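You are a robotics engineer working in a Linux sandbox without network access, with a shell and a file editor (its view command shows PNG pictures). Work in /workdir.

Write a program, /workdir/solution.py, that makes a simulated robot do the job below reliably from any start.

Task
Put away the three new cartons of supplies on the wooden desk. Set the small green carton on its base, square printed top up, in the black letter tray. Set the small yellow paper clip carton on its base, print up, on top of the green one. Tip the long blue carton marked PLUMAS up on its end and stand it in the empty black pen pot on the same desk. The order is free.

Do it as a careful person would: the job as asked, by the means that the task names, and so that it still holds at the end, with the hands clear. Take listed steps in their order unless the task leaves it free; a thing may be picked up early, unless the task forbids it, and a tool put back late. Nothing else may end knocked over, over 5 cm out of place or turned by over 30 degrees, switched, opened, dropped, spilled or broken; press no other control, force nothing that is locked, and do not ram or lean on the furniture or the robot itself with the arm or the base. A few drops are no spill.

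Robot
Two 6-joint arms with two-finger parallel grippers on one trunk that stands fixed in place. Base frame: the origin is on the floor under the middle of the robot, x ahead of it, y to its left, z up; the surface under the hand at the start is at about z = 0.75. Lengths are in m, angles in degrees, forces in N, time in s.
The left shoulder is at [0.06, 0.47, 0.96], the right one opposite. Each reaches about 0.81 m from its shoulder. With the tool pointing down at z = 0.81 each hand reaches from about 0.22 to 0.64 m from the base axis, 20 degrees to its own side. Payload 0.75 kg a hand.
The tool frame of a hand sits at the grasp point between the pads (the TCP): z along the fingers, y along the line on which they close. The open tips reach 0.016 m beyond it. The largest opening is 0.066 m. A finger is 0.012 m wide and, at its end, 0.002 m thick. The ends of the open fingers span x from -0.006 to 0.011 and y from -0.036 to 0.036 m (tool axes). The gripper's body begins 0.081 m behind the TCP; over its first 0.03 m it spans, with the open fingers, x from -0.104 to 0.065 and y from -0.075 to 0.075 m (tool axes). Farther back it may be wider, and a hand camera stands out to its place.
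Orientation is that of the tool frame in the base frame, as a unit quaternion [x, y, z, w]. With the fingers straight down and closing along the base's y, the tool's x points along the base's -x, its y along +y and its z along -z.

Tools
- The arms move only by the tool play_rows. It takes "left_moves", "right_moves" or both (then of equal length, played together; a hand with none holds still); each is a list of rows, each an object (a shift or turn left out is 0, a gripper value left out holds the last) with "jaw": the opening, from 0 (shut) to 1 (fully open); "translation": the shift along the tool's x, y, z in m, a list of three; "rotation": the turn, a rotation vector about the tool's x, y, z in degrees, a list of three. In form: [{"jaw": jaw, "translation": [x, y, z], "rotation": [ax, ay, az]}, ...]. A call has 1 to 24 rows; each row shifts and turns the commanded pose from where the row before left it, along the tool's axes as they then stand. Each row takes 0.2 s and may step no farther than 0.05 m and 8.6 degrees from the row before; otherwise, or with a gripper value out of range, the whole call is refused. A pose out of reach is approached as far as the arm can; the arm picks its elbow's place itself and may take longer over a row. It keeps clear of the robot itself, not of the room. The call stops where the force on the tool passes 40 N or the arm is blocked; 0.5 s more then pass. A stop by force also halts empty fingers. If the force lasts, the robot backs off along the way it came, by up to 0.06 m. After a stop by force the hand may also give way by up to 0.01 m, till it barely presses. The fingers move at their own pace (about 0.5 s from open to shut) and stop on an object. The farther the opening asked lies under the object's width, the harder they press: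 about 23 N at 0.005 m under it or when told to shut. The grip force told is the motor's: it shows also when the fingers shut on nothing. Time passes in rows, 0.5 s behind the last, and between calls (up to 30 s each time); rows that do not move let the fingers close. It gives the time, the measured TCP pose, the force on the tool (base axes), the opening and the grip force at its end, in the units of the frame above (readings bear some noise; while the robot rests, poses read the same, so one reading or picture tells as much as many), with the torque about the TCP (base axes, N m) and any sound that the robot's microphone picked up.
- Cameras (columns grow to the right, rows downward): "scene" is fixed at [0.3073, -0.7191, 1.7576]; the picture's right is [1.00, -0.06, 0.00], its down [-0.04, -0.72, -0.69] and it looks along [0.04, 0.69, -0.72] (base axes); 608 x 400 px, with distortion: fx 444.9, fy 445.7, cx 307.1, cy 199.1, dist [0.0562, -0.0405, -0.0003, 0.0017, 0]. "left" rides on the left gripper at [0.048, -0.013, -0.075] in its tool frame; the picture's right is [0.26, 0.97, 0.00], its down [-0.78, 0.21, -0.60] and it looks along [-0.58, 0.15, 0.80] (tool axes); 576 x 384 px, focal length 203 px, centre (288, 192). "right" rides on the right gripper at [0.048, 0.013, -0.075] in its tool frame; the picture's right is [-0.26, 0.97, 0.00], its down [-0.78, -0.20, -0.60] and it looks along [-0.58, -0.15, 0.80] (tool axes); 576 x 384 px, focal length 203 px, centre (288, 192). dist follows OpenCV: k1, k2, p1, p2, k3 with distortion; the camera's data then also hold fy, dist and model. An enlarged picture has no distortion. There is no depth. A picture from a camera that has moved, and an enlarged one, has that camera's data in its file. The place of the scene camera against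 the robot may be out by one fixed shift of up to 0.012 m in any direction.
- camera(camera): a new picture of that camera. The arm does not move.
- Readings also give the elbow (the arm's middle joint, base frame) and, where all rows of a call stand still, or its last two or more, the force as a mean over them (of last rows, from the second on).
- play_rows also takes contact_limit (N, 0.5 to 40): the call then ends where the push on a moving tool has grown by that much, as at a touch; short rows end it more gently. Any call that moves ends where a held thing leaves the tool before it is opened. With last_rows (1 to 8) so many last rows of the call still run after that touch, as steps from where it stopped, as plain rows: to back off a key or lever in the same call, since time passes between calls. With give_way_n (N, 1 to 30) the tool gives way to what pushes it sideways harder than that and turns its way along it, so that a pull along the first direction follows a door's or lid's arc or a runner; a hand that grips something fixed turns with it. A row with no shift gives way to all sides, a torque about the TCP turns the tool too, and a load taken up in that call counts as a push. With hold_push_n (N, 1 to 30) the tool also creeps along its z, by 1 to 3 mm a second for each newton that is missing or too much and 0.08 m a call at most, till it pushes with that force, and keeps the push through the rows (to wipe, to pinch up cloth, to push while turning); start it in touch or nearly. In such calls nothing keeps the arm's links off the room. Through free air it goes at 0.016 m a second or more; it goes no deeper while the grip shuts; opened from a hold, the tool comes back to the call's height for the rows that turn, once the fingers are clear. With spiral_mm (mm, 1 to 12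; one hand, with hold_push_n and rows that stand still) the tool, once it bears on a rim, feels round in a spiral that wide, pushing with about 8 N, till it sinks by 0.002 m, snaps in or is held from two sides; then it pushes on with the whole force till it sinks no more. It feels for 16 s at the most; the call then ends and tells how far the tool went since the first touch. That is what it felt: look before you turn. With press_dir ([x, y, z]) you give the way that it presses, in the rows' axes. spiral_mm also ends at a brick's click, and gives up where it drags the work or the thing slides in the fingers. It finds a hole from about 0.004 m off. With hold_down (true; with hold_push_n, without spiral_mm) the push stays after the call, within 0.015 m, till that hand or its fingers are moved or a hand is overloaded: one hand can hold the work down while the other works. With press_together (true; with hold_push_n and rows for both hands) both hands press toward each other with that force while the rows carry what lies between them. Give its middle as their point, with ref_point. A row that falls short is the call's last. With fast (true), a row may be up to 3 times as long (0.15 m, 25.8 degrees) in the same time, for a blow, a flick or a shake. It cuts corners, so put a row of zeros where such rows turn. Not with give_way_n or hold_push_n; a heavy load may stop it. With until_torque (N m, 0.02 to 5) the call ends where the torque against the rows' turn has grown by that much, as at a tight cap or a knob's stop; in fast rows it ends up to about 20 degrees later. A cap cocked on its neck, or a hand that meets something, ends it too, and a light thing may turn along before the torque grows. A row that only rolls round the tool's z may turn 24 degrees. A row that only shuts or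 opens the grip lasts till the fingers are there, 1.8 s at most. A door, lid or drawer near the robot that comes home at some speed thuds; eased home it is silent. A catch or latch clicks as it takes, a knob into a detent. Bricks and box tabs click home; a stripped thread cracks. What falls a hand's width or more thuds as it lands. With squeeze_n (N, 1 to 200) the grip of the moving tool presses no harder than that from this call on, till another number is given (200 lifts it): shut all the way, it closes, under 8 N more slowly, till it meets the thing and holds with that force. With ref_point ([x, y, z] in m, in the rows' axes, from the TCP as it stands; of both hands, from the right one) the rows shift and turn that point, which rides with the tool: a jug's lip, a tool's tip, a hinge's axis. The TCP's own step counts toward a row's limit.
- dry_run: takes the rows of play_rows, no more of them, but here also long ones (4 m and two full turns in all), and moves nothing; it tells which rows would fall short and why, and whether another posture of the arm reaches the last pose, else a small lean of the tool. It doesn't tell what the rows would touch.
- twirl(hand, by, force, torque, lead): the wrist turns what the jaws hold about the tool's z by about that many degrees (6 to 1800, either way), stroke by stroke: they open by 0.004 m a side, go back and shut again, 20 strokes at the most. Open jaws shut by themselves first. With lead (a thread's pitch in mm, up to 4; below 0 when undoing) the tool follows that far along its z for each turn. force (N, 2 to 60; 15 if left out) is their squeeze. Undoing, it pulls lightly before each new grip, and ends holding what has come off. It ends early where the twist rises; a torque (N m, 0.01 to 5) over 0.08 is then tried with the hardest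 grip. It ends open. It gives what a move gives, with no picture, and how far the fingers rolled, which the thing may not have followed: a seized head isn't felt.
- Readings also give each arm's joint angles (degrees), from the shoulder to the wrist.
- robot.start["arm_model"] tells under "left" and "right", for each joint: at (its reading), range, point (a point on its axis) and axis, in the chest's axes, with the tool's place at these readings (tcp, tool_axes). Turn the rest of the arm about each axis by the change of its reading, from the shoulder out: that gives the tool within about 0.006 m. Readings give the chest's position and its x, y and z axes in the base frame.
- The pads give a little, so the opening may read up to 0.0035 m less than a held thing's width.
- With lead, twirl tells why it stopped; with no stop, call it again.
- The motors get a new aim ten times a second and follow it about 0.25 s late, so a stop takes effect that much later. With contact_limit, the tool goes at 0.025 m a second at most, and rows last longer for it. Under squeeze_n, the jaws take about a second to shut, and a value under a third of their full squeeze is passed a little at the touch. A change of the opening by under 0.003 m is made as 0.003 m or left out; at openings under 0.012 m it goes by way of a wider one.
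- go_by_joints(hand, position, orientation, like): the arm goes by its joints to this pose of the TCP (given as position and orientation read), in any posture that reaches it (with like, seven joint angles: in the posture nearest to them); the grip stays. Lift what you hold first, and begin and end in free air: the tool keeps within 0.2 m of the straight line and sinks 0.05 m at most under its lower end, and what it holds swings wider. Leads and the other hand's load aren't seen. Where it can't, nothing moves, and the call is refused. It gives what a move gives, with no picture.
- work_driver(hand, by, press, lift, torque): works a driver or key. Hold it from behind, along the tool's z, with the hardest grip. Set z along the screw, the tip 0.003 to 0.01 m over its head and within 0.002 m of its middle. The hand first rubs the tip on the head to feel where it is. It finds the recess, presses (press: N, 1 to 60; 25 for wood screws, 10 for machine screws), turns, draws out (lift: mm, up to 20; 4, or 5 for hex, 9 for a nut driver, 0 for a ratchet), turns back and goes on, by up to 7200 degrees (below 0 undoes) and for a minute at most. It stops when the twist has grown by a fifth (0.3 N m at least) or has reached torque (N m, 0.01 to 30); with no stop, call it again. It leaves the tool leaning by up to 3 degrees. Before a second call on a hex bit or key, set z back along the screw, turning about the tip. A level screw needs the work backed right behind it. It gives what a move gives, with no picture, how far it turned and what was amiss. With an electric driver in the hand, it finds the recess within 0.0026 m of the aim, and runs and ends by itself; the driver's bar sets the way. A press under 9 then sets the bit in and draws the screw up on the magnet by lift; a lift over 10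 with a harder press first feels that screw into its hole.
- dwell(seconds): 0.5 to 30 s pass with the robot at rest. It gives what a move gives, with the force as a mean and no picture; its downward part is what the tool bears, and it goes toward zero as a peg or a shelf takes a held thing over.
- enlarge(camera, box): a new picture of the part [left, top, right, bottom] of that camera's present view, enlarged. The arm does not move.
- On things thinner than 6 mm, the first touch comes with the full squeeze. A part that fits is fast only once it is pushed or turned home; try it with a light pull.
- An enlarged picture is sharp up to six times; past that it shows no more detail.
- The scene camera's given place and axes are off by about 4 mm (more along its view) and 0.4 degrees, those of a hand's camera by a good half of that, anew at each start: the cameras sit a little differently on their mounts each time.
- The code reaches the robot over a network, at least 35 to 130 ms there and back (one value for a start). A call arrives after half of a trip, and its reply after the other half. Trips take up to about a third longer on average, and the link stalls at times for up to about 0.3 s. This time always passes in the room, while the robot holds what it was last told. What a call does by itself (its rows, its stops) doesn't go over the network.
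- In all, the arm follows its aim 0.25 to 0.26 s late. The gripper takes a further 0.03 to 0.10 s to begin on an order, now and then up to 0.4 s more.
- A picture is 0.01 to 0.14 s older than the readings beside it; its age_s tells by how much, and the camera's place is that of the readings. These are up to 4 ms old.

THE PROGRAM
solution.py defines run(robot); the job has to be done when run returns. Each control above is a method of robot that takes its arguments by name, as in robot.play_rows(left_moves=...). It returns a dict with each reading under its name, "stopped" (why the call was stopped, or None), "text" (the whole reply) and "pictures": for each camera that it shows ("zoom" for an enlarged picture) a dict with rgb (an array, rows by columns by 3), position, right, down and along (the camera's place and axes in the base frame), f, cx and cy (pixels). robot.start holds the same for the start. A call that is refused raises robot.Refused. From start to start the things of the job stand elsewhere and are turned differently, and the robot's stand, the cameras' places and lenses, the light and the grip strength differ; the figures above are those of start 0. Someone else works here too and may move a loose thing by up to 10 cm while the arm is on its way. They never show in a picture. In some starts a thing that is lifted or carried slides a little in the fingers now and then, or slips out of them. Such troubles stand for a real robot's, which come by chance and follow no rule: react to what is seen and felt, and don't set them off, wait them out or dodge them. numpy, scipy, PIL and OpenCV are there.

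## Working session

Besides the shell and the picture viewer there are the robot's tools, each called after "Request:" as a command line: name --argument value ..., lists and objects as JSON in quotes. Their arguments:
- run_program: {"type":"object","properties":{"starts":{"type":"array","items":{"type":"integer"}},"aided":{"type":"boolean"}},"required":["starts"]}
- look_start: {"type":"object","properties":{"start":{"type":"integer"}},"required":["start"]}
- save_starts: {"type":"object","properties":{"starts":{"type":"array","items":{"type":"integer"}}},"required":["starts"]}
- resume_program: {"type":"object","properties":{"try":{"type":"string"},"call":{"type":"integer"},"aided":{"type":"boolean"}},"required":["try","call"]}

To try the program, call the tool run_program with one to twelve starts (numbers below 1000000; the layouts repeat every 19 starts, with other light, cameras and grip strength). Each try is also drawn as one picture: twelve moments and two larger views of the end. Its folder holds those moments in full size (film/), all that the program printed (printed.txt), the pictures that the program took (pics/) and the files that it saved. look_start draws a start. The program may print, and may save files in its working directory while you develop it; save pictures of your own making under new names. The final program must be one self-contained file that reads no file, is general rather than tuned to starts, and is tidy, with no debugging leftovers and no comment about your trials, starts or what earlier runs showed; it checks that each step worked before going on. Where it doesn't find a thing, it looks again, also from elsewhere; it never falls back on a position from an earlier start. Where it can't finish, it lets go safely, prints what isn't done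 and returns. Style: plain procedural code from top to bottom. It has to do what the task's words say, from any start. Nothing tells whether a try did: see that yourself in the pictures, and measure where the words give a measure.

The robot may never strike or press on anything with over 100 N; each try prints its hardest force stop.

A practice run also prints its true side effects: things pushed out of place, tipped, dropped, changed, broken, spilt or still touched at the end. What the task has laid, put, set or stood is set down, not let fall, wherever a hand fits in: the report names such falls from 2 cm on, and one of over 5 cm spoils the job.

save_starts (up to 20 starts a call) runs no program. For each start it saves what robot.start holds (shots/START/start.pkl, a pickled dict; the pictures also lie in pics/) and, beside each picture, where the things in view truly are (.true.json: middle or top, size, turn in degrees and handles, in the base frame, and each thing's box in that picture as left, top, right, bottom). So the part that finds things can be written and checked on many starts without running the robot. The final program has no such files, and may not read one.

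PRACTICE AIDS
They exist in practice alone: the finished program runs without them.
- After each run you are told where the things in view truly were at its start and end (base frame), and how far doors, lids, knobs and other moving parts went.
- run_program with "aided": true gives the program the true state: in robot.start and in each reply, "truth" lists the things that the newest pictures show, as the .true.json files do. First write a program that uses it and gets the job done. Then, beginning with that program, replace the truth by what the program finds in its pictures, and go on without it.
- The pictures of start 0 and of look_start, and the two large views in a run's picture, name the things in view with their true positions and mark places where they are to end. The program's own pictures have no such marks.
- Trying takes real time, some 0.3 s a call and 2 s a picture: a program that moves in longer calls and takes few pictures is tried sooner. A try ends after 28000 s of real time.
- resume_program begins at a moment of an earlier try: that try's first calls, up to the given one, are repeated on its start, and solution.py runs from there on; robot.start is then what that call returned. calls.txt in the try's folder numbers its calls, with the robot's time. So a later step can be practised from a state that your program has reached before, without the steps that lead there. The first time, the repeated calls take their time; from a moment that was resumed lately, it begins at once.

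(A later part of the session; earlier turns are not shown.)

View /workdir/m.png

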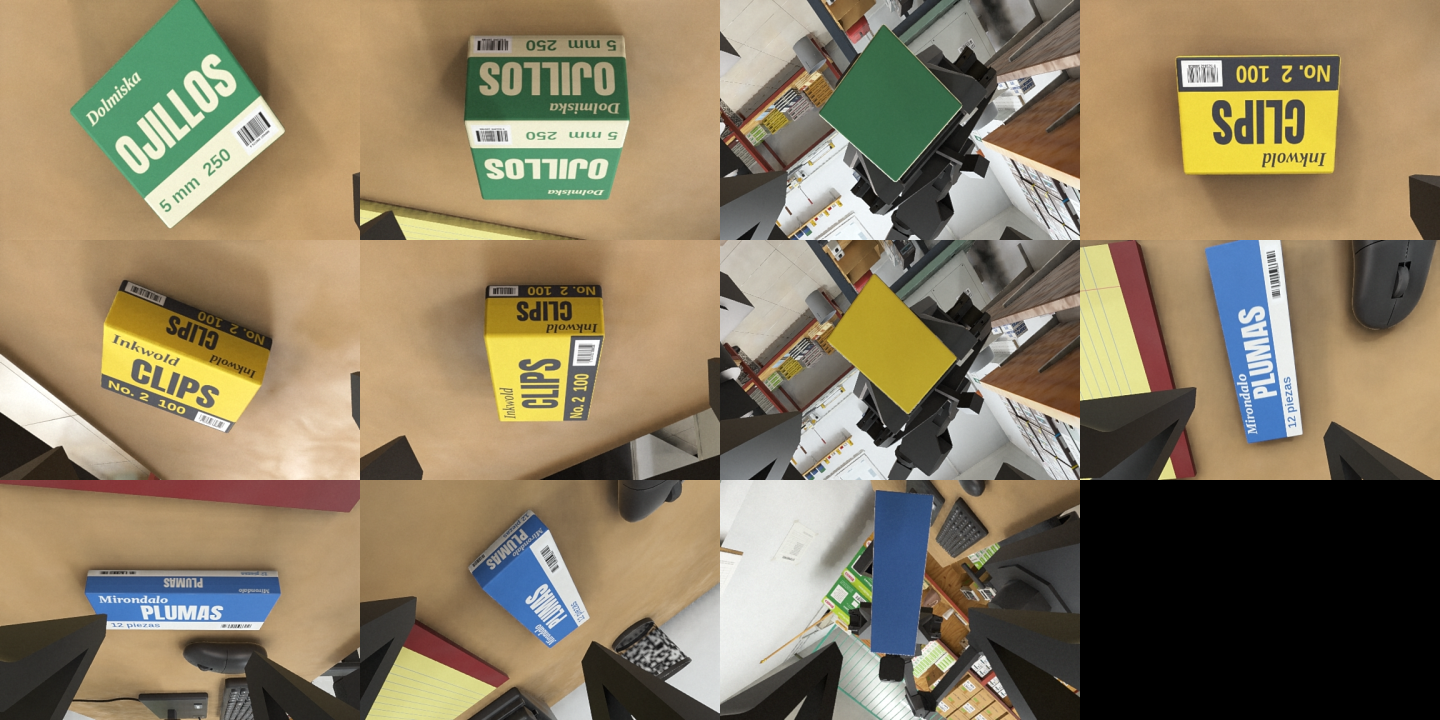

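```bash
cd /workdir/dev && wc -l p*.py && cat p0_head.py p1_geo.py p2_pic.py
```

```text
   82 p0_head.py
  112 p1_geo.py
  183 p2_pic.py
  242 p3_find.py
  104 p4_room.py
  141 p5_move.py
  149 p6_look.py
  109 p7_plan.py
  180 p8_job.py
   38 probe2.py
   21 probe3.py
   17 probe4.py
   30 probe5.py
 1408 total
"""Put away three cartons: green into the letter tray, yellow onto green, blue upright into the pen pot.

Poses are 4 x 4 matrices in the base frame, lengths are in metres and angles in radians.
A carton's frame sits in its middle, with x along the lettering and z out of its printed top.
"""
import itertools

import cv2
import numpy as np
from scipy import ndimage
from scipy.optimize import least_squares
from scipy.spatial import KDTree
from scipy.spatial.transform import Rotation

# The things of the job.
DESK = 0.75
FLOOR = DESK + 0.004
SIZE = {"green": np.array([0.06, 0.06, 0.04]),
        "yellow": np.array([0.07, 0.048, 0.026]),
        "blue": np.array([0.155, 0.055, 0.024])}
TRAY = np.array([0.255, 0.345, 0.065])
POT_RADIUS, POT_HEIGHT = 0.04, 0.098
CIRCLE = np.array([(np.cos(angle), np.sin(angle), 0) for angle in np.radians(np.arange(0, 360, 7.5))])
RIM = CIRCLE * 0.0395 + [0, 0, 0.095]  # the middle line of the pot's solid rim
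DESTINATION = {"green": "tray", "yellow": "green", "blue": "pot"}
COLOUR = {"green": (95, 175, 0.22), "yellow": (46, 66, 0.52), "blue": (195, 230, 0.33)}  # hues, least saturation

# Each face of a carton: its normal, its print's right and down, and which of the prints it bears.
FACES = [(np.array(normal), np.array(right), np.array(down), kind) for normal, right, down, kind in [
    ((0, 0, 1), (1, 0, 0), (0, -1, 0), 0),
    ((0, -1, 0), (1, 0, 0), (0, 0, -1), 1), ((0, 1, 0), (-1, 0, 0), (0, 0, -1), 1),
    ((1, 0, 0), (0, 1, 0), (0, 0, -1), 2), ((-1, 0, 0), (0, -1, 0), (0, 0, -1), 2)]]
CORNERS = np.array(list(itertools.product((-0.5, 0.5), repeat=3)))

#PRINTS#

# The robot.
SIDE = {"left": 1, "right": -1}
SHOULDER = {hand: np.array([0.06, 0.47 * side, 0.96]) for hand, side in SIDE.items()}
UPPER_ARM, FOREARM, HAND, ELBOW_BEND = 0.3059, 0.3, 0.2, np.radians(11.31)
LOWEST = np.radians([-175, -104, 2, -175, -105, -175])
HIGHEST = np.radians([175, 70, 178, 175, 126, 175])
PLATE_MIDDLE, PLATE_SIZE = np.array([-0.04, 0.0, 0.813]), np.array([0.44, 1.22, 0.04])
OPENING = 0.066
PAD = np.array([0.004, 0.0, 0.011])  # midway between the spots where the fingertips bear
SQUEEZE = 12

# The outline of the right hand's open fingertips as its camera sees it; the left one is its mirror image.
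TIP_OUTLINES = np.array([
    [(0.0166, -0.033, -0.008), (0.0091, -0.033, 0.0167), (-0.0011, -0.033, 0.0166), (-0.0089, -0.033, -0.02)],
    [(-0.0041, 0.033, -0.02), (-0.0011, 0.033, 0.0166), (0.0091, 0.033, 0.0167), (0.0181, 0.033, -0.008)]])
# Corners that enclose one finger, with y counted outward from its tip.
FINGER = np.array([(x, y, z) for xs, ys, z in [((-0.003, 0.011), (-0.001, 0.002), 0.018),
                                               ((-0.026, 0.029), (0.007, 0.027), -0.046),
                                               ((-0.022, 0.02), (0.008, 0.026), -0.072)] for x in xs for y in ys])
# Balls that enclose the open right gripper: x, y, z, radius, and how much closer than the rest each may come.
HAND_BALLS = np.array(
    [(x, y * side, z, radius, leeway) for side in (1, -1) for x, y, z, radius, leeway in [
        (0.004, 0.035, 0.011, 0.005, 0.018), (0.003, 0.038, -0.003, 0.008, 0.012), (0.002, 0.043, -0.02, 0.013, 0.008),
        (0.012, 0.05, -0.045, 0.015, 0.004), (-0.014, 0.05, -0.045, 0.015, 0.004), (0, 0.05, -0.066, 0.018, 0),
        (-0.002, 0.058, -0.087, 0.023, 0), (-0.002, 0.025, -0.087, 0.023, 0), (-0.093, 0.008, -0.115, 0.025, 0)]]
    + [(0.051, 0.013, -0.084, 0.016, 0), (-0.06, 0, -0.122, 0.024, 0), (-0.013, 0, -0.112, 0.032, 0),
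       (-0.005, 0, -0.155, 0.036, 0), (0, 0, -0.2, 0.042, 0)])
# Seven more balls each enclose the forearm and the upper arm.
BALL_RADII, BALL_LEEWAY = np.r_[HAND_BALLS[:, 3], [0.035] * 14], np.r_[HAND_BALLS[:, 4], [0] * 14]

# The grid on which the room's obstacles are mapped.
CELL = 0.0125
GRID_START, GRID_SHAPE = np.array([-0.5, -1.1, DESK + 0.025]), (130, 184, 44)

# Where the hands look from: degrees toward their own side, and tilt. The first three are always used.
LOOKOUTS = [(-45, 10), (40, 10), (-5, 22), (10, -15), (-35, -15), (-75, 5), (75, -10)]
CARRY_HEIGHT = DESK + 0.125
TOO_COSTLY = 120

# What the program has learnt so far; run() fills it.
known = {}


class Trouble(Exception):
    """A step did not work."""


# ---------------------------------------------------------------- poses and kinematics

def shift(offset):
    offset = np.asarray(offset, float)
    pose = np.tile(np.eye(4), offset.shape[:-1] + (1, 1))
    pose[..., :3, 3] = offset
    return pose


def lifted(pose, height):
    return shift([0, 0, height]) @ pose


def turn(axis, angle):
    pose = np.tile(np.eye(4), np.shape(angle) + (1, 1))
    i, j = (axis + 1) % 3, (axis + 2) % 3
    pose[..., i, i] = pose[..., j, j] = np.cos(angle)
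    pose[..., j, i] = np.sin(angle)
    pose[..., i, j] = -np.sin(angle)
    return pose


def frame(axes, origin=(0, 0, 0)):
    pose = shift(origin)
    pose[:3, :3] = axes
    return pose


def apply(pose, points):
    return points @ pose[:3, :3].T + pose[:3, 3]


def rotation_between(first, second):
    """The turn from one pose to another as a rotation vector in base axes."""
    return Rotation.from_matrix(second[:3, :3] @ first[:3, :3].T).as_rotvec()


def apart(first, second):
    """Distance and angle between two poses."""
    return np.linalg.norm(first[:3, 3] - second[:3, 3]), np.linalg.norm(rotation_between(first, second))


def nudged(pose, rotation, offset):
    """The pose turned about its own origin and shifted, both in base axes."""
    return frame(Rotation.from_rotvec(rotation).as_matrix() @ pose[:3, :3], pose[:3, 3] + offset)


def pointing_down(heading, tilt):
    """The tool with its fingers down, then tilted toward a heading."""
    return turn(2, heading) @ turn(1, np.pi - tilt)


def heading_from(hand, point):
    return np.arctan2(point[1] - SHOULDER[hand][1], point[0] - SHOULDER[hand][0])


def arm_frames(hand, joints):
    """Elbow, wrist and tool for one or many postures, in the robot's own frame."""
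    q, sign = np.moveaxis(joints, -1, 0), -SIDE[hand]
    elbow = shift(SHOULDER[hand]) @ turn(2, sign * q[0]) @ turn(1, q[1] + ELBOW_BEND) @ shift([0, 0, UPPER_ARM])
    wrist = elbow @ turn(1, q[2] - ELBOW_BEND) @ shift([0, 0, FOREARM])
    tool = wrist @ turn(2, sign * q[3]) @ turn(1, q[4]) @ turn(2, sign * q[5]) @ shift([0, 0, HAND])
    return elbow, wrist, tool


def postures_for(hand, poses):
    """Both wrist solutions for one or many tool poses; NaN where the pose is out of reach."""
    poses, sign = np.linalg.inv(known["stand"]) @ poses, -SIDE[hand]
    x, y, z = np.moveaxis(poses[..., :3, 3] - HAND * poses[..., :3, 2] - SHOULDER[hand], -1, 0)
    cosine = (x * x + y * y + z * z - UPPER_ARM ** 2 - FOREARM ** 2) / (2 * UPPER_ARM * FOREARM)
    bend, heading = np.arccos(np.where(abs(cosine) < 1, cosine, np.nan)), np.arctan2(y, x)
    lean = np.arctan2(np.hypot(x, y), z) - np.arctan2(FOREARM * np.sin(bend), UPPER_ARM + FOREARM * cosine)
    wrist = turn(1, -lean - bend) @ turn(2, -heading) @ poses
    return np.stack([np.stack([sign * heading, lean - ELBOW_BEND, bend + ELBOW_BEND,
                               sign * np.arctan2(flip * wrist[..., 1, 2], flip * wrist[..., 0, 2]),
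                               flip * np.arccos(np.clip(wrist[..., 2, 2], -1, 1)),
                               sign * np.arctan2(flip * wrist[..., 2, 1], -flip * wrist[..., 2, 0])], -1)
                     for flip in (1, -1)], -2)


def read_joints(hand, reading):
    return np.radians(np.delete(reading[hand + "_joint angles"], 2))


def read_pose(hand, reading):
    return frame(Rotation.from_quat(reading[hand + "_orientation"]).as_matrix(), reading[hand + "_position"])


def true_pose(hand, reading, offsets):
    """Where the tool is if the joints stand that far from their readings."""
    as_read, as_is = arm_frames(hand, read_joints(hand, reading) + np.outer([0, 1], offsets))[2]
    return known["stand"] @ read_pose(hand, reading) @ np.linalg.inv(as_read) @ as_is


def tool_pose(hand):
    return true_pose(hand, known["reading"], known["offsets"][hand])


def posture(hand):
    return read_joints(hand, known["reading"]) + known["offsets"][hand]


def arm_balls(hand, joints):
    """Middles of the balls that enclose the gripper, the forearm and the upper arm, and the tool's pose."""
    elbow, wrist, tool = (known["stand"] @ part for part in arm_frames(hand, joints))
    balls = HAND_BALLS[:, :3] * [1, -SIDE[hand], 1]
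    gripper = balls @ np.swapaxes(tool[..., :3, :3], -1, -2) + tool[..., None, :3, 3]
    elbow, wrist, along = elbow[..., None, :3, 3], wrist[..., None, :3, 3], np.linspace(0, 0.84, 7)[:, None]
    links = [elbow + along * (wrist - elbow), elbow + along * (SHOULDER[hand] - elbow)]
    return np.concatenate([gripper] + links, -2), tool


# ---------------------------------------------------------------- pictures

def eye_of(picture):
    return frame(np.column_stack([picture["right"], picture["down"], picture["along"]]), picture["position"])


def placed(view):
    """The view with its camera where the latest calibration puts it."""
    hand = view["camera"]
    if hand == "scene":
        return dict(view, eye=shift(known["scene_shift"]) @ eye_of(view))
    return dict(view, eye=true_pose(hand, view["reading"], known["offsets"][hand]) @ known["mount"][hand])


def project(view, points):
    """Pixel column and row of points; points behind the camera land far outside the picture."""
    local = (points - view["eye"][:3, 3]) @ view["eye"][:3, :3]
    x, y = (local[..., i] / np.maximum(local[..., 2], 1e-3) for i in (0, 1))
    if view.get("dist") is not None:
        k1, k2, p1, p2, k3 = view["dist"]
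        r = np.minimum(x * x + y * y, 1.5)
        gain = 1 + r * (k1 + r * (k2 + r * k3))
        x, y = (x * gain + 2 * p1 * x * y + p2 * (r + 2 * x * x), y * gain + 2 * p2 * x * y + p1 * (r + 2 * y * y))
    pixels = np.stack([view["f"] * x + view["cx"], view.get("fy", view["f"]) * y + view["cy"]], -1) - 0.5
    return np.clip(pixels, -2e4, 2e4)


def at_height(view, pixel, height):
    """The point at a given height that a pixel shows."""
    ray = view["eye"][:3, :3] @ [(pixel[0] - view["cx"]) / view["f"], (pixel[1] - view["cy"]) / view["f"], 1]
    return view["eye"][:3, 3] + ray * (height - view["eye"][2, 3]) / min(ray[2], -1e-3)


def pixels_per_metre(view, point):
    return view["f"] / max((point - view["eye"][:3, 3]) @ view["eye"][:3, 2], 0.02)


def sample(image, pixels):
    """The image at a two-dimensional array of pixels, zero outside it."""
    return cv2.remap(image.astype(np.float32, copy=False), pixels.astype(np.float32), None, cv2.INTER_LINEAR)


def blur(image, sigma):
    return cv2.GaussianBlur(image.astype(np.float32), (0, 0), float(np.clip(sigma, 0.4, 25)))


def disc(radius):
    return cv2.getStructuringElement(cv2.MORPH_ELLIPSE, (2 * int(radius) + 1,) * 2)


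def paint_out(mask, view, corners):
    cv2.fillConvexPoly(mask, cv2.convexHull(np.round(project(view, corners)).astype(np.int32)), 0)


def unblocked(view):
    """1 where the picture shows the room, 0 where the robot is in the way."""
    mask, reading = np.ones(view["rgb"].shape[:2], np.uint8), view["reading"]
    for hand in SIDE:
        if hand == view["camera"]:
            tool = view["eye"] @ np.linalg.inv(known["mount"][hand])
            for side in (1, -1):
                paint_out(mask, view, apply(tool, (FINGER + [0, reading[hand + "_width"] / 2, 0]) * [1, side, 1]))
            continue
        middles = arm_balls(hand, read_joints(hand, reading) + known["offsets"][hand])[0]
        for middle, radius in zip(np.vstack([middles, SHOULDER[hand], SHOULDER[hand] - [0, 0, 0.07]]),
                                  np.r_[BALL_RADII + 0.015, 0.08, 0.09]):
            if (middle - view["eye"][:3, 3]) @ view["eye"][:3, 2] > 0.1:
                centre = np.round(project(view, middle)).astype(int).tolist()
                cv2.circle(mask, centre, int(radius * pixels_per_metre(view, middle)), 0, -1)
    return mask


def view_from(camera, picture, reading=None):
    view = placed(dict(picture, camera=camera, reading=reading or known["reading"]))
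    return dict(view, open=unblocked(view))


def take_view(robot, camera):
    return view_from(camera, robot.camera(camera=camera)["pictures"][camera])


def take_close_up(robot, camera, point, radius):
    """An enlarged picture of what lies within a radius of a point."""
    view = view_from(camera, known["lens"][camera])
    full = np.array(view["rgb"].shape[1::-1])
    half = full / 2 * np.clip(2 * radius * pixels_per_metre(view, point) / full[1], 1 / 6, 0.95)
    middle = np.clip(project(view, point), half, full - half)
    box = np.round(np.r_[middle - half, middle + half]).astype(int).tolist()
    return view_from(camera, robot.enlarge(camera=camera, box=box)["pictures"]["zoom"])


def hide(view, corners):
    """The view without the part that a thing with these corners covers."""
    mask = view["open"].copy()
    paint_out(mask, view, corners)
    return dict(view, open=mask)


def past_load(view):
    for hand, (name, in_tool) in known["held"].items():
        view = hide(view, apply(tool_pose(hand) @ in_tool, CORNERS * (SIZE[name] + 0.003)))
    return view


def past_pot(view):
    if "pot" not in known["poses"] or view["camera"] == "scene":
        return view
    foot = known["poses"]["pot"][:3, 3]
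    front = foot + CIRCLE[CIRCLE @ (view["eye"][:3, 3] - foot) > 0] * (POT_RADIUS + 0.002)
    corners = np.vstack([front + [0, 0, height] for height in np.linspace(0, POT_HEIGHT + 0.004, 8)])
    ahead = (corners - view["eye"][:3, 3]) @ view["eye"][:3, 2] > 0.01
    return hide(view, corners[ahead]) if ahead.any() else view


def hue_saturation_value(view):
    return np.moveaxis(cv2.cvtColor(blur(view["rgb"], 0.6) / 255, cv2.COLOR_RGB2HSV), -1, 0)


def wood_and_dark(view):
    """Masks of the bare desk and of the dark things, which are all that stands tall on or over it."""
    hue, saturation, value = hue_saturation_value(view)
    wood = (hue > 24) & (hue < 48) & (saturation > 0.24) & (saturation < 0.68) & (value > 0.33)
    printed = (hue > 46) & (hue < 235) & (saturation > 0.33) & (value > 0.33)
    return wood, ~(wood | printed | (value > 0.58))


# ---------------------------------------------------------------- calibration

def calibrate_mount(hand, views):
    """Shift the hand's camera so that the fingertips lie where its pictures show them."""
    brightest = blur(np.max([view["rgb"].max(2) for view in views], 0), 0.7)
    outlines, along = TIP_OUTLINES * [1, -SIDE[hand], 1], np.linspace(0.15, 0.9, 12)[:, None, None, None]
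    points = (outlines[:, :-1] + along * np.diff(outlines, axis=1)).reshape(12, 6, 3)
    view, moved = dict(views[0], eye=known["mount"][hand]), np.zeros(3)
    for reach in (16, 8, 4, 3):
        pixels = project(view, points - moved)
        run = pixels[-1] - pixels[0]
        outward = run[:, ::-1] * [-SIDE[hand], SIDE[hand]] / np.linalg.norm(run, axis=1, keepdims=True)
        pixels, outward = pixels.reshape(-1, 2), np.tile(outward, (12, 1))
        steps = np.arange(-reach, reach, 0.25)
        profiles = sample(brightest, pixels[:, None] + steps[:, None] * outward[:, None])
        rises = profiles[:, 4:] - profiles[:, :-4]
        edges, clear = pixels + steps[rises.argmax(1) + 2, None] * outward, rises.max(1) > 12

        def misses(offset):
            across = ((project(view, points.reshape(-1, 3) - offset) - edges) * outward).sum(1)
            return np.r_[across[clear], offset / 0.01]

        moved = least_squares(misses, moved, loss="cauchy", x_scale=0.001).x
    known["mount"][hand] = shift(moved) @ known["mount"][hand]


def resting(name, pose, surface=DESK):
    """The pose set down flat on the face that is lowest."""
    axis = np.argmax(abs(pose[2, :3]))
    level = Rotation.align_vectors([[0, 0, np.sign(pose[2, axis])]], [pose[:3, axis]])[0].as_rotvec()
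    return nudged(pose, level, [0, 0, surface + SIZE[name][axis] / 2 - pose[2, 3]])


def calibrate_joints(hand):
    """Find the joint offsets with which the cartons that this hand has seen lie flat and stay where they are."""
    sightings = known["sightings"][hand]

    def seen_with(offsets):
        return [true_pose(hand, reading, offsets) @ in_tool for _, reading, in_tool in sightings]

    before = seen_with(known["offsets"][hand])
    unmoved = [i for i in range(1, len(before))
               if sightings[i - 1][0] == sightings[i][0] and np.less(apart(*before[i - 1:i + 1]), [0.025, 0.15]).all()]

    def misses(offsets):
        rows, poses = [offsets / np.radians([0.7, 0.7, 0.8, 1.5, 1.5, 3.5])], seen_with(offsets)
        for (name, _, _), pose in zip(sightings, poses):
            flat = resting(name, pose)
            rows += [rotation_between(pose, flat) / 0.01, [(pose[2, 3] - flat[2, 3]) / 0.0015]]
        for i in unmoved:
            rows += [rotation_between(poses[i - 1], poses[i])[2:] / 0.01, (poses[i] - poses[i - 1])[:3, 3] / 0.0015]
        return np.concatenate(rows)

    rough = least_squares(misses, known["offsets"][hand], loss="soft_l1", f_scale=2, x_scale=0.01).x
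    known["offsets"][hand] = least_squares(misses, rough, loss="cauchy", f_scale=3, x_scale=0.01).x
```

```bash
cd /workdir/dev && cat p3_find.py p4_room.py
```

```text
# ---------------------------------------------------------------- finding the cartons

def face_grid(name, face, step, margin=0):
    """Points that cover a face, and a margin of so many steps round it, in the rows and columns of its print."""
    normal, right, down, _ = face
    across = []
    for length in (abs(right) @ SIZE[name], abs(down) @ SIZE[name]):
        count = round(length / step)
        across.append((np.arange(-margin, count + margin) + 0.5) * length / count - length / 2)
    u, v = np.meshgrid(*across)
    return normal * SIZE[name] / 2 + u[..., None] * right + v[..., None] * down


def print_of(name, face, shape):
    fine = cv2.resize(PRINTS[name][face[3]], None, fx=4, fy=4, interpolation=cv2.INTER_CUBIC)
    return cv2.resize(fine, shape[::-1], interpolation=cv2.INTER_AREA)


def compare_face(view, layers, name, face, pose, step, sigma):
    """Picture against print on one face: differences, their change with the pose, weight and likeness."""
    eye, points = view["eye"], apply(pose, face_grid(name, face, step))
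    sight = eye[:3, 3] - points.mean((0, 1))
    facing = sight @ pose[:3, :3] @ face[0] / np.linalg.norm(sight)
    if facing < 0.15:
        return None
    seen = sample(layers, project(view, points))
    usable = np.pad(seen[1:-1, 1:-1, 3] > 0.99, 1)
    if usable.mean() < 0.15:
        return None
    local = (points - eye[:3, 3]) @ eye[:3, :3]
    depth = np.maximum(local[..., 2:], 1e-3)
    slope = np.dstack([seen[..., 1:3], -(seen[..., 1:3] * local[..., :2] / depth).sum(2)])
    slope = slope * view["f"] / depth @ eye[:3, :3].T
    stack = np.dstack([seen[..., 0], print_of(name, face, usable.shape), np.cross(points - pose[:3, 3], slope), slope,
                       np.ones(usable.shape)]).astype(np.float32) * usable[..., None]
    detail, shading = (cv2.GaussianBlur(stack, (0, 0), width * sigma / step, borderType=cv2.BORDER_CONSTANT)[usable]
                       for width in (1, 4))
    stack = detail[:, :-1] / detail[:, -1:] - shading[:, :-1] / shading[:, -1:]
    light, ink, change = stack[:, 0], stack[:, 1], stack[:, 2:]
    light_size, ink_size = np.linalg.norm(light) + 1e-6, np.linalg.norm(ink) + 1e-6
    change = (change - np.outer(light, light @ change) / light_size ** 2) * ink_size / light_size
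    return light * ink_size / light_size - ink, change, facing, light @ ink / light_size / ink_size


def fit_carton(view, name, pose, sigmas):
    """Move the pose till the carton's prints match the picture, ever less blurred. Gives it and a likeness up to 1."""
    surface, likeness = pose[2, 3] - abs(pose[2, :3]) @ SIZE[name] / 2, 0
    for sigma in sigmas:
        step = min(sigma, 0.002)
        red = blur(view["rgb"][..., 0], 0.45 * step * pixels_per_metre(view, pose[:3, 3]))
        layers = np.dstack([red, *np.gradient(red)[::-1], view["open"]]).astype(np.float32)
        for _ in range(10):
            faces = [found for face in FACES if (found := compare_face(view, layers, name, face, pose, step, sigma))]
            if not faces:
                return pose, 0
            normal, right_side = np.diag([2e7 * sigma ** 2] * 3 + [4000] * 3), np.zeros(6)
            for differences, change, facing, alike in faces:
                weighted = change.T * 100 * facing ** 2 * max(alike, 0.1) / (1 + (differences / 0.15) ** 2)
                normal, right_side = normal + weighted @ change, right_side - weighted @ differences
            correction = np.linalg.solve(normal, right_side)
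            pose = nudged(pose, correction[:3], correction[3:])
            areas = np.array([len(differences) * (facing * step) ** 2 for differences, _, facing, _ in faces])
            likeness = areas @ [face[3] for face in faces] / max(areas.sum(), 3e-4)
            if abs(correction[3:]).max() < 0.03 * sigma and abs(correction[:3]).max() < sigma:
                break
    if np.linalg.norm(pose[:3, 3] - view["eye"][:3, 3]) > 0.35:
        # From afar the distance is uncertain, so the carton is slid along the line of sight onto its surface.
        flat, sight = resting(name, pose, surface), pose[:3, 3] - view["eye"][:3, 3]
        share = (flat[2, 3] - pose[2, 3]) / sight[2]
        return frame(flat[:3, :3], pose[:3, 3] + share * sight), likeness * (abs(share) < 0.2)
    return pose, likeness


def match_face(view, name, face, poses, reach):
    """Slide a face's print over the picture in that face's plane, for each pose. Gives the best poses first."""
    step, found = 0.003, []
    margin = int(reach / step)
    red = blur(view["rgb"][..., 0], 0.9 * step * pixels_per_metre(view, poses[0][:3, 3]))
    grid = face_grid(name, face, step, margin)
    ink = blur(print_of(name, face, face_grid(name, face, step).shape[:2]), 0.9)
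    for pose in poses:
        scores = cv2.matchTemplate(sample(red, project(view, apply(pose, grid))), ink, cv2.TM_CCOEFF_NORMED)
        _, score, _, (column, row) = cv2.minMaxLoc(scores)
        found.append((score, pose @ shift(grid[row, column] - grid[margin, margin])))
    return sorted(found, key=lambda entry: -entry[0])


def best_fit(view, name, poses):
    rough = sorted((fit_carton(view, name, pose, (0.0035, 0.002)) for pose in poses), key=lambda entry: -entry[1])
    pose, likeness = max((fit_carton(view, name, pose, (0.001,)) for pose, _ in rough[:2]), key=lambda entry: entry[1])
    return pose if likeness > 0.7 else None


def refind_carton(view, name, pose, reach=0.03):
    """The carton close to a pose that it had, or None."""
    face = max(FACES, key=lambda face: pose[2, :3] @ face[0])
    turned = [nudged(pose, [0, 0, angle], 0) for angle in np.radians([-8, 0, 8])]
    return best_fit(view, name, [pose] + [guess for _, guess in match_face(view, name, face, turned, reach)[:2]])


def search_carton(view, name, point, surface):
    """The carton near a point, turned any way and lying on any face, or None."""
    for faces in (FACES[:1], FACES[1:]):
        guesses = []
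        for face in faces:
            normal, right, down, _ = face
            middle = [point[0], point[1], surface + abs(normal) @ SIZE[name] / 2]
            poses = shift(middle) @ turn(2, np.radians(np.arange(0, 360, 8))) @ frame([right, -down, normal])
            guesses += [guess for _, guess in match_face(view, name, face, poses, 0.3 * SIZE[name][0] + 0.015)[:3]]
        pose = best_fit(view, name, guesses)
        if pose is not None:
            return pose
    return None


def within_reach(point):
    return min(np.linalg.norm(point[:2] - SHOULDER[hand][:2]) for hand in SIDE) < 0.95


def colour_spots(view, name):
    """Where on the desk patches of the carton's colour lie, the likeliest first."""
    hue, saturation, value = hue_saturation_value(view)
    low, high, least = COLOUR[name]
    mask = ((hue > low) & (hue < high) & (saturation > least) & (value > 0.25)) * view["open"]
    wood, spots = wood_and_dark(view)[0], []
    count, labels = cv2.connectedComponents(cv2.dilate(mask, disc(3)))
    for label in range(1, count):
        rows, columns = np.nonzero((labels == label) * mask)
        point = at_height(view, (columns.mean(), rows.mean()), DESK + SIZE[name][2] * 0.7)
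        share = len(rows) / pixels_per_metre(view, point) ** 2 / (SIZE[name][0] * SIZE[name][1])
        if len(rows) >= 6 and 0.02 < share < 3 and within_reach(point):
            ring = cv2.dilate((labels == label).astype(np.uint8), disc(4)) > (labels == label)
            spots.append((abs(np.log(share / 0.55)) - 2 * wood[ring].mean(), point))
    return [point for _, point in sorted(spots, key=lambda entry: entry[0])]


# ---------------------------------------------------------------- finding the tray and the pot

def desk_cells(step, height):
    """A grid over all that the arms can reach, at one height."""
    ends = GRID_START + CELL * np.array(GRID_SHAPE)
    x, y = np.meshgrid(np.arange(GRID_START[0], ends[0], step), np.arange(GRID_START[1], ends[1], step), indexing="ij")
    return np.dstack([x, y, np.full(x.shape, height)])


def behind_plate(view, points):
    """Which points lie under the robot's plate or are hidden by it."""
    eye, top = view["eye"][:3, 3], PLATE_MIDDLE[2] + PLATE_SIZE[2] / 2
    through = points + (eye - points) * (top - points[..., 2:]) / (eye[2] - points[..., 2:])
    return np.logical_or(*[(abs(spot - PLATE_MIDDLE)[..., :2] < PLATE_SIZE[:2] / 2 + 0.02).all(-1)
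                           for spot in (points, through)])


def tray_contrast(view, poses, width):
    """For each pose of the tray, how much of its outline is dark inside and bright outside, over a width."""
    dark = wood_and_dark(view)[1].astype(np.uint8)
    dark = cv2.morphologyEx(dark, cv2.MORPH_CLOSE, disc(1 + 0.008 * pixels_per_metre(view, poses[:, :3, 3].mean(0))))
    layers, along, scores = np.dstack([dark, view["open"]]).astype(np.float32), np.linspace(-0.45, 0.45, 9)[:, None], 0
    for out, top in (((1, 0, 0), 1), ((-1, 0, 0), 1), ((0, 1, 0), 1), ((0, -1, 0), 0.3)):
        edge = (np.array(out) / 2 + along * np.cross(out, [0, 0, 1])) * TRAY
        points, outward = edge @ poses[:, :3, :3].swapaxes(1, 2) + poses[:, None, :3, 3], poses[:, None, :3, :3] @ out
        points[..., 2] = DESK + top * TRAY[2] * (((view["eye"][:3, 3] - points) * outward).sum(2) < 0)
        for offset in (width / 3, width):
            inner, outer = (sample(layers, project(view, points + side * offset * outward)) for side in (-1, 1))
            scores += ((inner - outer)[..., 0] * inner[..., 1] * outer[..., 1]).mean(1) / 8
    return scores


def fit_tray(views, near, reach):
    """The tray's pose within a reach of another, and how well it fits; what the pictures leave open stays as it was."""
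    pose = near
    for span, step, turns in ((reach, 0.015, np.arange(-24, 25, 6)), (0.016, 0.004, np.arange(-4.5, 5, 1.5))):
        steps = np.arange(-round(span / step), round(span / step) + 1) * step
        x, y, angle = (grid.ravel() for grid in np.meshgrid(steps, steps, np.radians(turns)))
        poses = shift(np.column_stack([x, y, 0 * x])) @ pose @ turn(2, angle)
        scores = np.sum([tray_contrast(view, poses, 3 * step) for view in views], 0)
        change = np.linalg.norm((poses - near)[:, :3] * [0.15, 0, 0, 1], axis=(1, 2))
        best = np.argmax(scores - 0.4 * change)
        pose = poses[best]
    return pose, scores[best]


def search_tray(views):
    """The tray anywhere on the desk, or None."""
    cells, dark, bright = desk_cells(0.025, DESK), 0, 0
    for view in views:
        mask, pixels, shown = wood_and_dark(view)[1], project(view, cells), ~behind_plate(view, cells)
        dark, bright = (total + sample(part * view["open"], pixels) * shown
                        for total, part in ((dark, mask), (bright, ~mask)))
    middles = [cell for cell in cells[cv2.erode(np.uint8(dark > 2 * bright), disc(2)) > 0] if within_reach(cell)]
    if not middles:
        return None
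    poses = (shift(middles)[:, None] @ turn(2, np.radians(np.arange(0, 360, 15)))).reshape(-1, 4, 4)
    pose = fit_tray(views, poses[np.argmax(sum(tray_contrast(view, poses, 0.06) for view in views))], 0.03)[0]
    return pose if max(fit_tray([view], pose, 0.03)[1] for view in views) > 0.45 else None


def rim_contrast(view, feet, step):
    """For each place of the pot's foot, how clearly its rim shows as an even dark band with an edge on both sides."""
    light = np.log(blur(view["rgb"][..., 0], 0.4 * step * pixels_per_metre(view, feet.mean(0))) + 25)
    layers, points = np.dstack([light, view["open"]]).astype(np.float32), feet[:, None] + RIM
    across = np.cross(np.cross([0, 0, 1], CIRCLE), points - view["eye"][:3, 3])
    across /= np.linalg.norm(across, axis=2, keepdims=True)
    half = 0.003 * abs(across[..., 2:]) + 0.0011 * np.linalg.norm(across[..., :2], axis=2, keepdims=True)
    band, beside = (np.array([sample(layers, project(view, points + side * out * across)) for side in (1, -1)])
                    for out in (np.maximum(half - 0.8 * step, 0), half + 0.8 * step))
    shown = beside[..., 1].min(0) > 0.99
    count = np.maximum(shown.sum(1, keepdims=True), 1)
    uneven = abs(band[..., 0] - (band[..., 0].mean(0) * shown).sum(1, keepdims=True) / count)
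    rise = beside[..., 0] - band[..., 0]
    contrast = (np.clip(rise, 0, 0.7) + np.clip(-rise, 0, 0.25) - 0.7 * uneven).mean(0)
    return (contrast * shown).sum(1) / np.maximum(count[:, 0], len(RIM) / 2)


def fit_pot(view, near, reach):
    """The pose of the pot's foot within a reach of a point, or None."""
    foot = np.array([near[0], near[1], DESK])
    close = np.linalg.norm(foot - view["eye"][:3, 3]) < 0.42
    for span, step, depth in ((reach, 0.002, 0), (0.004, 0.001, 0.012 * close), (0.001, 0.0003, 0.003 * close)):
        steps, sight = np.arange(-span, span + step / 2, step), foot + RIM.mean(0) - view["eye"][:3, 3]
        x, y, nearer = (grid.reshape(-1, 1) for grid in np.meshgrid(steps, steps, np.unique(np.linspace(-depth, depth, 11))))
        feet = foot + np.hstack([x, y, 0 * x]) + nearer * sight / np.linalg.norm(sight)
        scores = rim_contrast(view, feet, max(step, 0.001))
        foot = feet[np.argmax(scores - 300 * (feet[:, 2] - DESK) ** 2)]
    return shift([foot[0], foot[1], DESK]) if scores.max() > 0.17 else None


def pot_spots(view):
    """Places where a dark foot stands alone on the desk under a dark ring, the likeliest first."""
    cells = desk_cells(0.004, DESK)
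    wood, dark = (sample(mask * view["open"], project(view, cells)) * ~behind_plate(view, cells)
                  for mask in wood_and_dark(view))
    around = disc(17) - np.pad(disc(12), 5)
    scores = cv2.filter2D(dark, -1, disc(8) / disc(8).sum()) ** 2 * cv2.filter2D(wood, -1, around / around.sum())
    likely = scores > max(0.1, np.quantile(scores, 0.98))
    if not likely.any():
        return []
    scores[likely] *= rim_contrast(view, cells[likely], 0.004)
    peaks = likely & (scores == ndimage.maximum_filter(scores * likely, 17)) & (scores > 0.015)
    return [point for point in cells[peaks][np.argsort(-scores[peaks])] if within_reach(point)]


# ---------------------------------------------------------------- keeping clear of things

def box_distance(points, pose, size):
    beyond = abs((points - pose[:3, 3]) @ pose[:3, :3]) - size / 2
    return np.linalg.norm(np.maximum(beyond, 0), axis=-1) + np.minimum(beyond.max(-1), 0)


def post_distance(points, middle, radius, top):
    out, up = np.linalg.norm(points[..., :2] - middle[:2], axis=-1) - radius, points[..., 2] - top
    return np.hypot(np.maximum(out, 0), np.maximum(up, 0)) + np.minimum(np.maximum(out, up), 0)


def outside_tray(points):
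    """How far points lie outside the tray's walls, seen from above; negative inside them."""
    tray = known["poses"]["tray"]
    return (abs((points - tray[:3, 3]) @ tray[:3, :2]) - TRAY[:2] / 2).max(-1)


def distance_to(name, points):
    pose = known["poses"][name]
    if name == "tray":
        return np.hypot(outside_tray(points), np.maximum(points[..., 2] - DESK - TRAY[2], 0))
    if name == "pot":
        return post_distance(points, pose[:3, 3], POT_RADIUS, DESK + POT_HEIGHT)
    return box_distance(points, pose, SIZE[name])


def map_room():
    """Map the bare desk, and the distance to all that looks dark from every side or lies beyond the desk."""
    ground = desk_cells(CELL, DESK)
    cells = ground[:, :, None] + np.outer(GRID_START[2] - DESK + CELL * np.arange(GRID_SHAPE[2]), [0, 0, 1])
    flat, empty, shown, wooden = cells.reshape(len(cells), -1, 3), False, {}, 0
    for view in map(placed, known["views"]):
        wood, dark = wood_and_dark(view)
        dark = cv2.morphologyEx(np.uint8(dark), cv2.MORPH_OPEN, disc(1))
        room = np.minimum(*[cv2.distanceTransform(mask, cv2.DIST_L2, 3) * gain / view["f"]
                            for mask, gain in ((1 - dark * view["open"], 1), (view["open"], 3))])
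        seen = sample(np.dstack([room, view["open"]]), project(view, flat))
        doubt = 0.012 if view["camera"] == "scene" else 0.025 if known["sightings"][view["camera"]] else 0.06
        empty |= seen[..., 0] > doubt + 0.005 / np.linalg.norm(flat - view["eye"][:3, 3], axis=2)
        shown[view["camera"]] = shown.get(view["camera"], False) | (seen[..., 1] > 0.5)
        wooden += sample((2.0 * wood - 1) * view["open"], project(view, ground)) / doubt
    solid = (~empty & (sum(shown.values()) > 1)).reshape(cells.shape[:3])
    solid &= ~(abs(cells - PLATE_MIDDLE)[..., :2] < PLATE_SIZE[:2] / 2 + 0.03).all(-1)
    if "tray" in known["poses"]:
        solid &= (outside_tray(cells) > 0.04) | (cells[..., 2] > DESK + 0.3)
    if "pot" in known["poses"]:
        solid &= distance_to("pot", cells) > 0.05
    labels = ndimage.label(ndimage.binary_opening(wooden > 0, iterations=2))[0]
    desk = np.isin(labels, 1 + np.nonzero(np.bincount(labels.ravel())[1:] > 0.02 / CELL ** 2)[0])
    over = np.uint8(desk | (abs(ground - PLATE_MIDDLE)[..., :2] < PLATE_SIZE[:2] / 2 + 0.12).all(-1))
    cv2.fillConvexPoly(over, cv2.convexHull(cv2.findNonZero(over)), 1)
    parts = ndimage.label(ndimage.binary_opening(solid))[0]
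    standing = np.isin(parts, parts[..., 1]) | (np.bincount(parts.ravel())[parts] > 0.002 / CELL ** 3)
    solid = (standing & (parts > 0)) | (cv2.dilate(over, disc(3)) == 0)[..., None]
    known["room"] = CELL * (ndimage.distance_transform_edt(~solid) - ndimage.distance_transform_edt(solid))
    known["bare"] = CELL * ndimage.distance_transform_edt(desk)


def short_of(value, wanted):
    """A cost that is 0 from the wanted value upward and 1 at zero."""
    return np.maximum(1 - value / wanted, 0) ** 2


def crowding(hand, joints, handled=None, load=np.zeros((0, 3))):
    """A cost for how close the arm, and points that it carries, come to things other than the one handled."""
    balls, tool = arm_balls(hand, joints)
    points = np.concatenate([load @ tool[:, :3, :3].swapaxes(1, 2) + tool[:, None, :3, 3], balls], 1)
    radii = np.r_[np.zeros(len(load)), BALL_RADII - BALL_LEEWAY]
    other = "left" if hand == "right" else "right"
    gaps = [points[..., 2] - DESK, box_distance(points, known["stand"] @ shift(PLATE_MIDDLE), PLATE_SIZE),
            KDTree(arm_balls(other, posture(other))[0]).query(points, distance_upper_bound=0.15)[0] - 0.06]
    gaps += [distance_to(name, points) for name in known["poses"] if name != handled]
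    gaps = np.min(gaps, 0)
    for shoulder in SHOULDER.values():
        gaps[:, :-7] = np.minimum(gaps[:, :-7], post_distance(points[:, :-7], shoulder, 0.075, 0.99))
    body = np.nonzero((HAND_BALLS[:, 2] < -0.08) & (HAND_BALLS[:, 2] > -0.12))[0]
    folded = np.linalg.norm(balls[:, body, None] - balls[:, None, -14:], axis=-1).min(2) - BALL_RADII[body] - 0.035
    room = ndimage.map_coordinates(known["room"], np.moveaxis((points - GRID_START) / CELL, -1, 0), order=1,
                                   mode="nearest")
    return (50 * short_of((gaps - radii).min(1), 0.025) + 30 * short_of(folded.min(1), 0.015)
            + 6 * np.sqrt(short_of((room - radii).min(1), 0.025)))


def strain(joints):
    """A cost for postures near the ends of the joints' ranges or with the arm nearly straight."""
    return (60 * short_of(np.minimum(joints - LOWEST, HIGHEST - joints), np.radians(12)).sum(-1)
            + 30 * short_of(joints[..., 2] - ELBOW_BEND, np.radians(50)))


def best_postures(hand, passes, handled=None, load=np.zeros((0, 3))):
    """For each run of tool poses, the cost of passing through them and the posture at the first."""
    joints = postures_for(hand, passes).swapaxes(1, 2)
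    wrists = passes[..., :2, 3] - HAND * passes[..., :2, 2] - SHOULDER[hand][:2]
    costs = (strain(joints) + 15 * short_of(abs(joints[..., 4]), np.radians(28)) + (joints[..., 3] / 1.8) ** 4
             + (40 * short_of(np.linalg.norm(wrists, axis=-1), 0.14) + 3 * (1 + passes[..., 2, 2]))[:, None])
    costs = np.nan_to_num(costs + 3 * np.maximum(np.ptp(joints, axis=2).max(-1, keepdims=True) - 0.7, 0), nan=1e6)
    hopeful = costs.max(2) < TOO_COSTLY
    if hopeful.any():
        costs[hopeful] += crowding(hand, joints[hopeful].reshape(-1, 6), handled, load).reshape(hopeful.sum(), -1)
    totals = (costs.max(2) + costs.mean(2)) / 2
    return totals.min(1), joints[np.arange(len(passes)), totals.argmin(1), 0]
```

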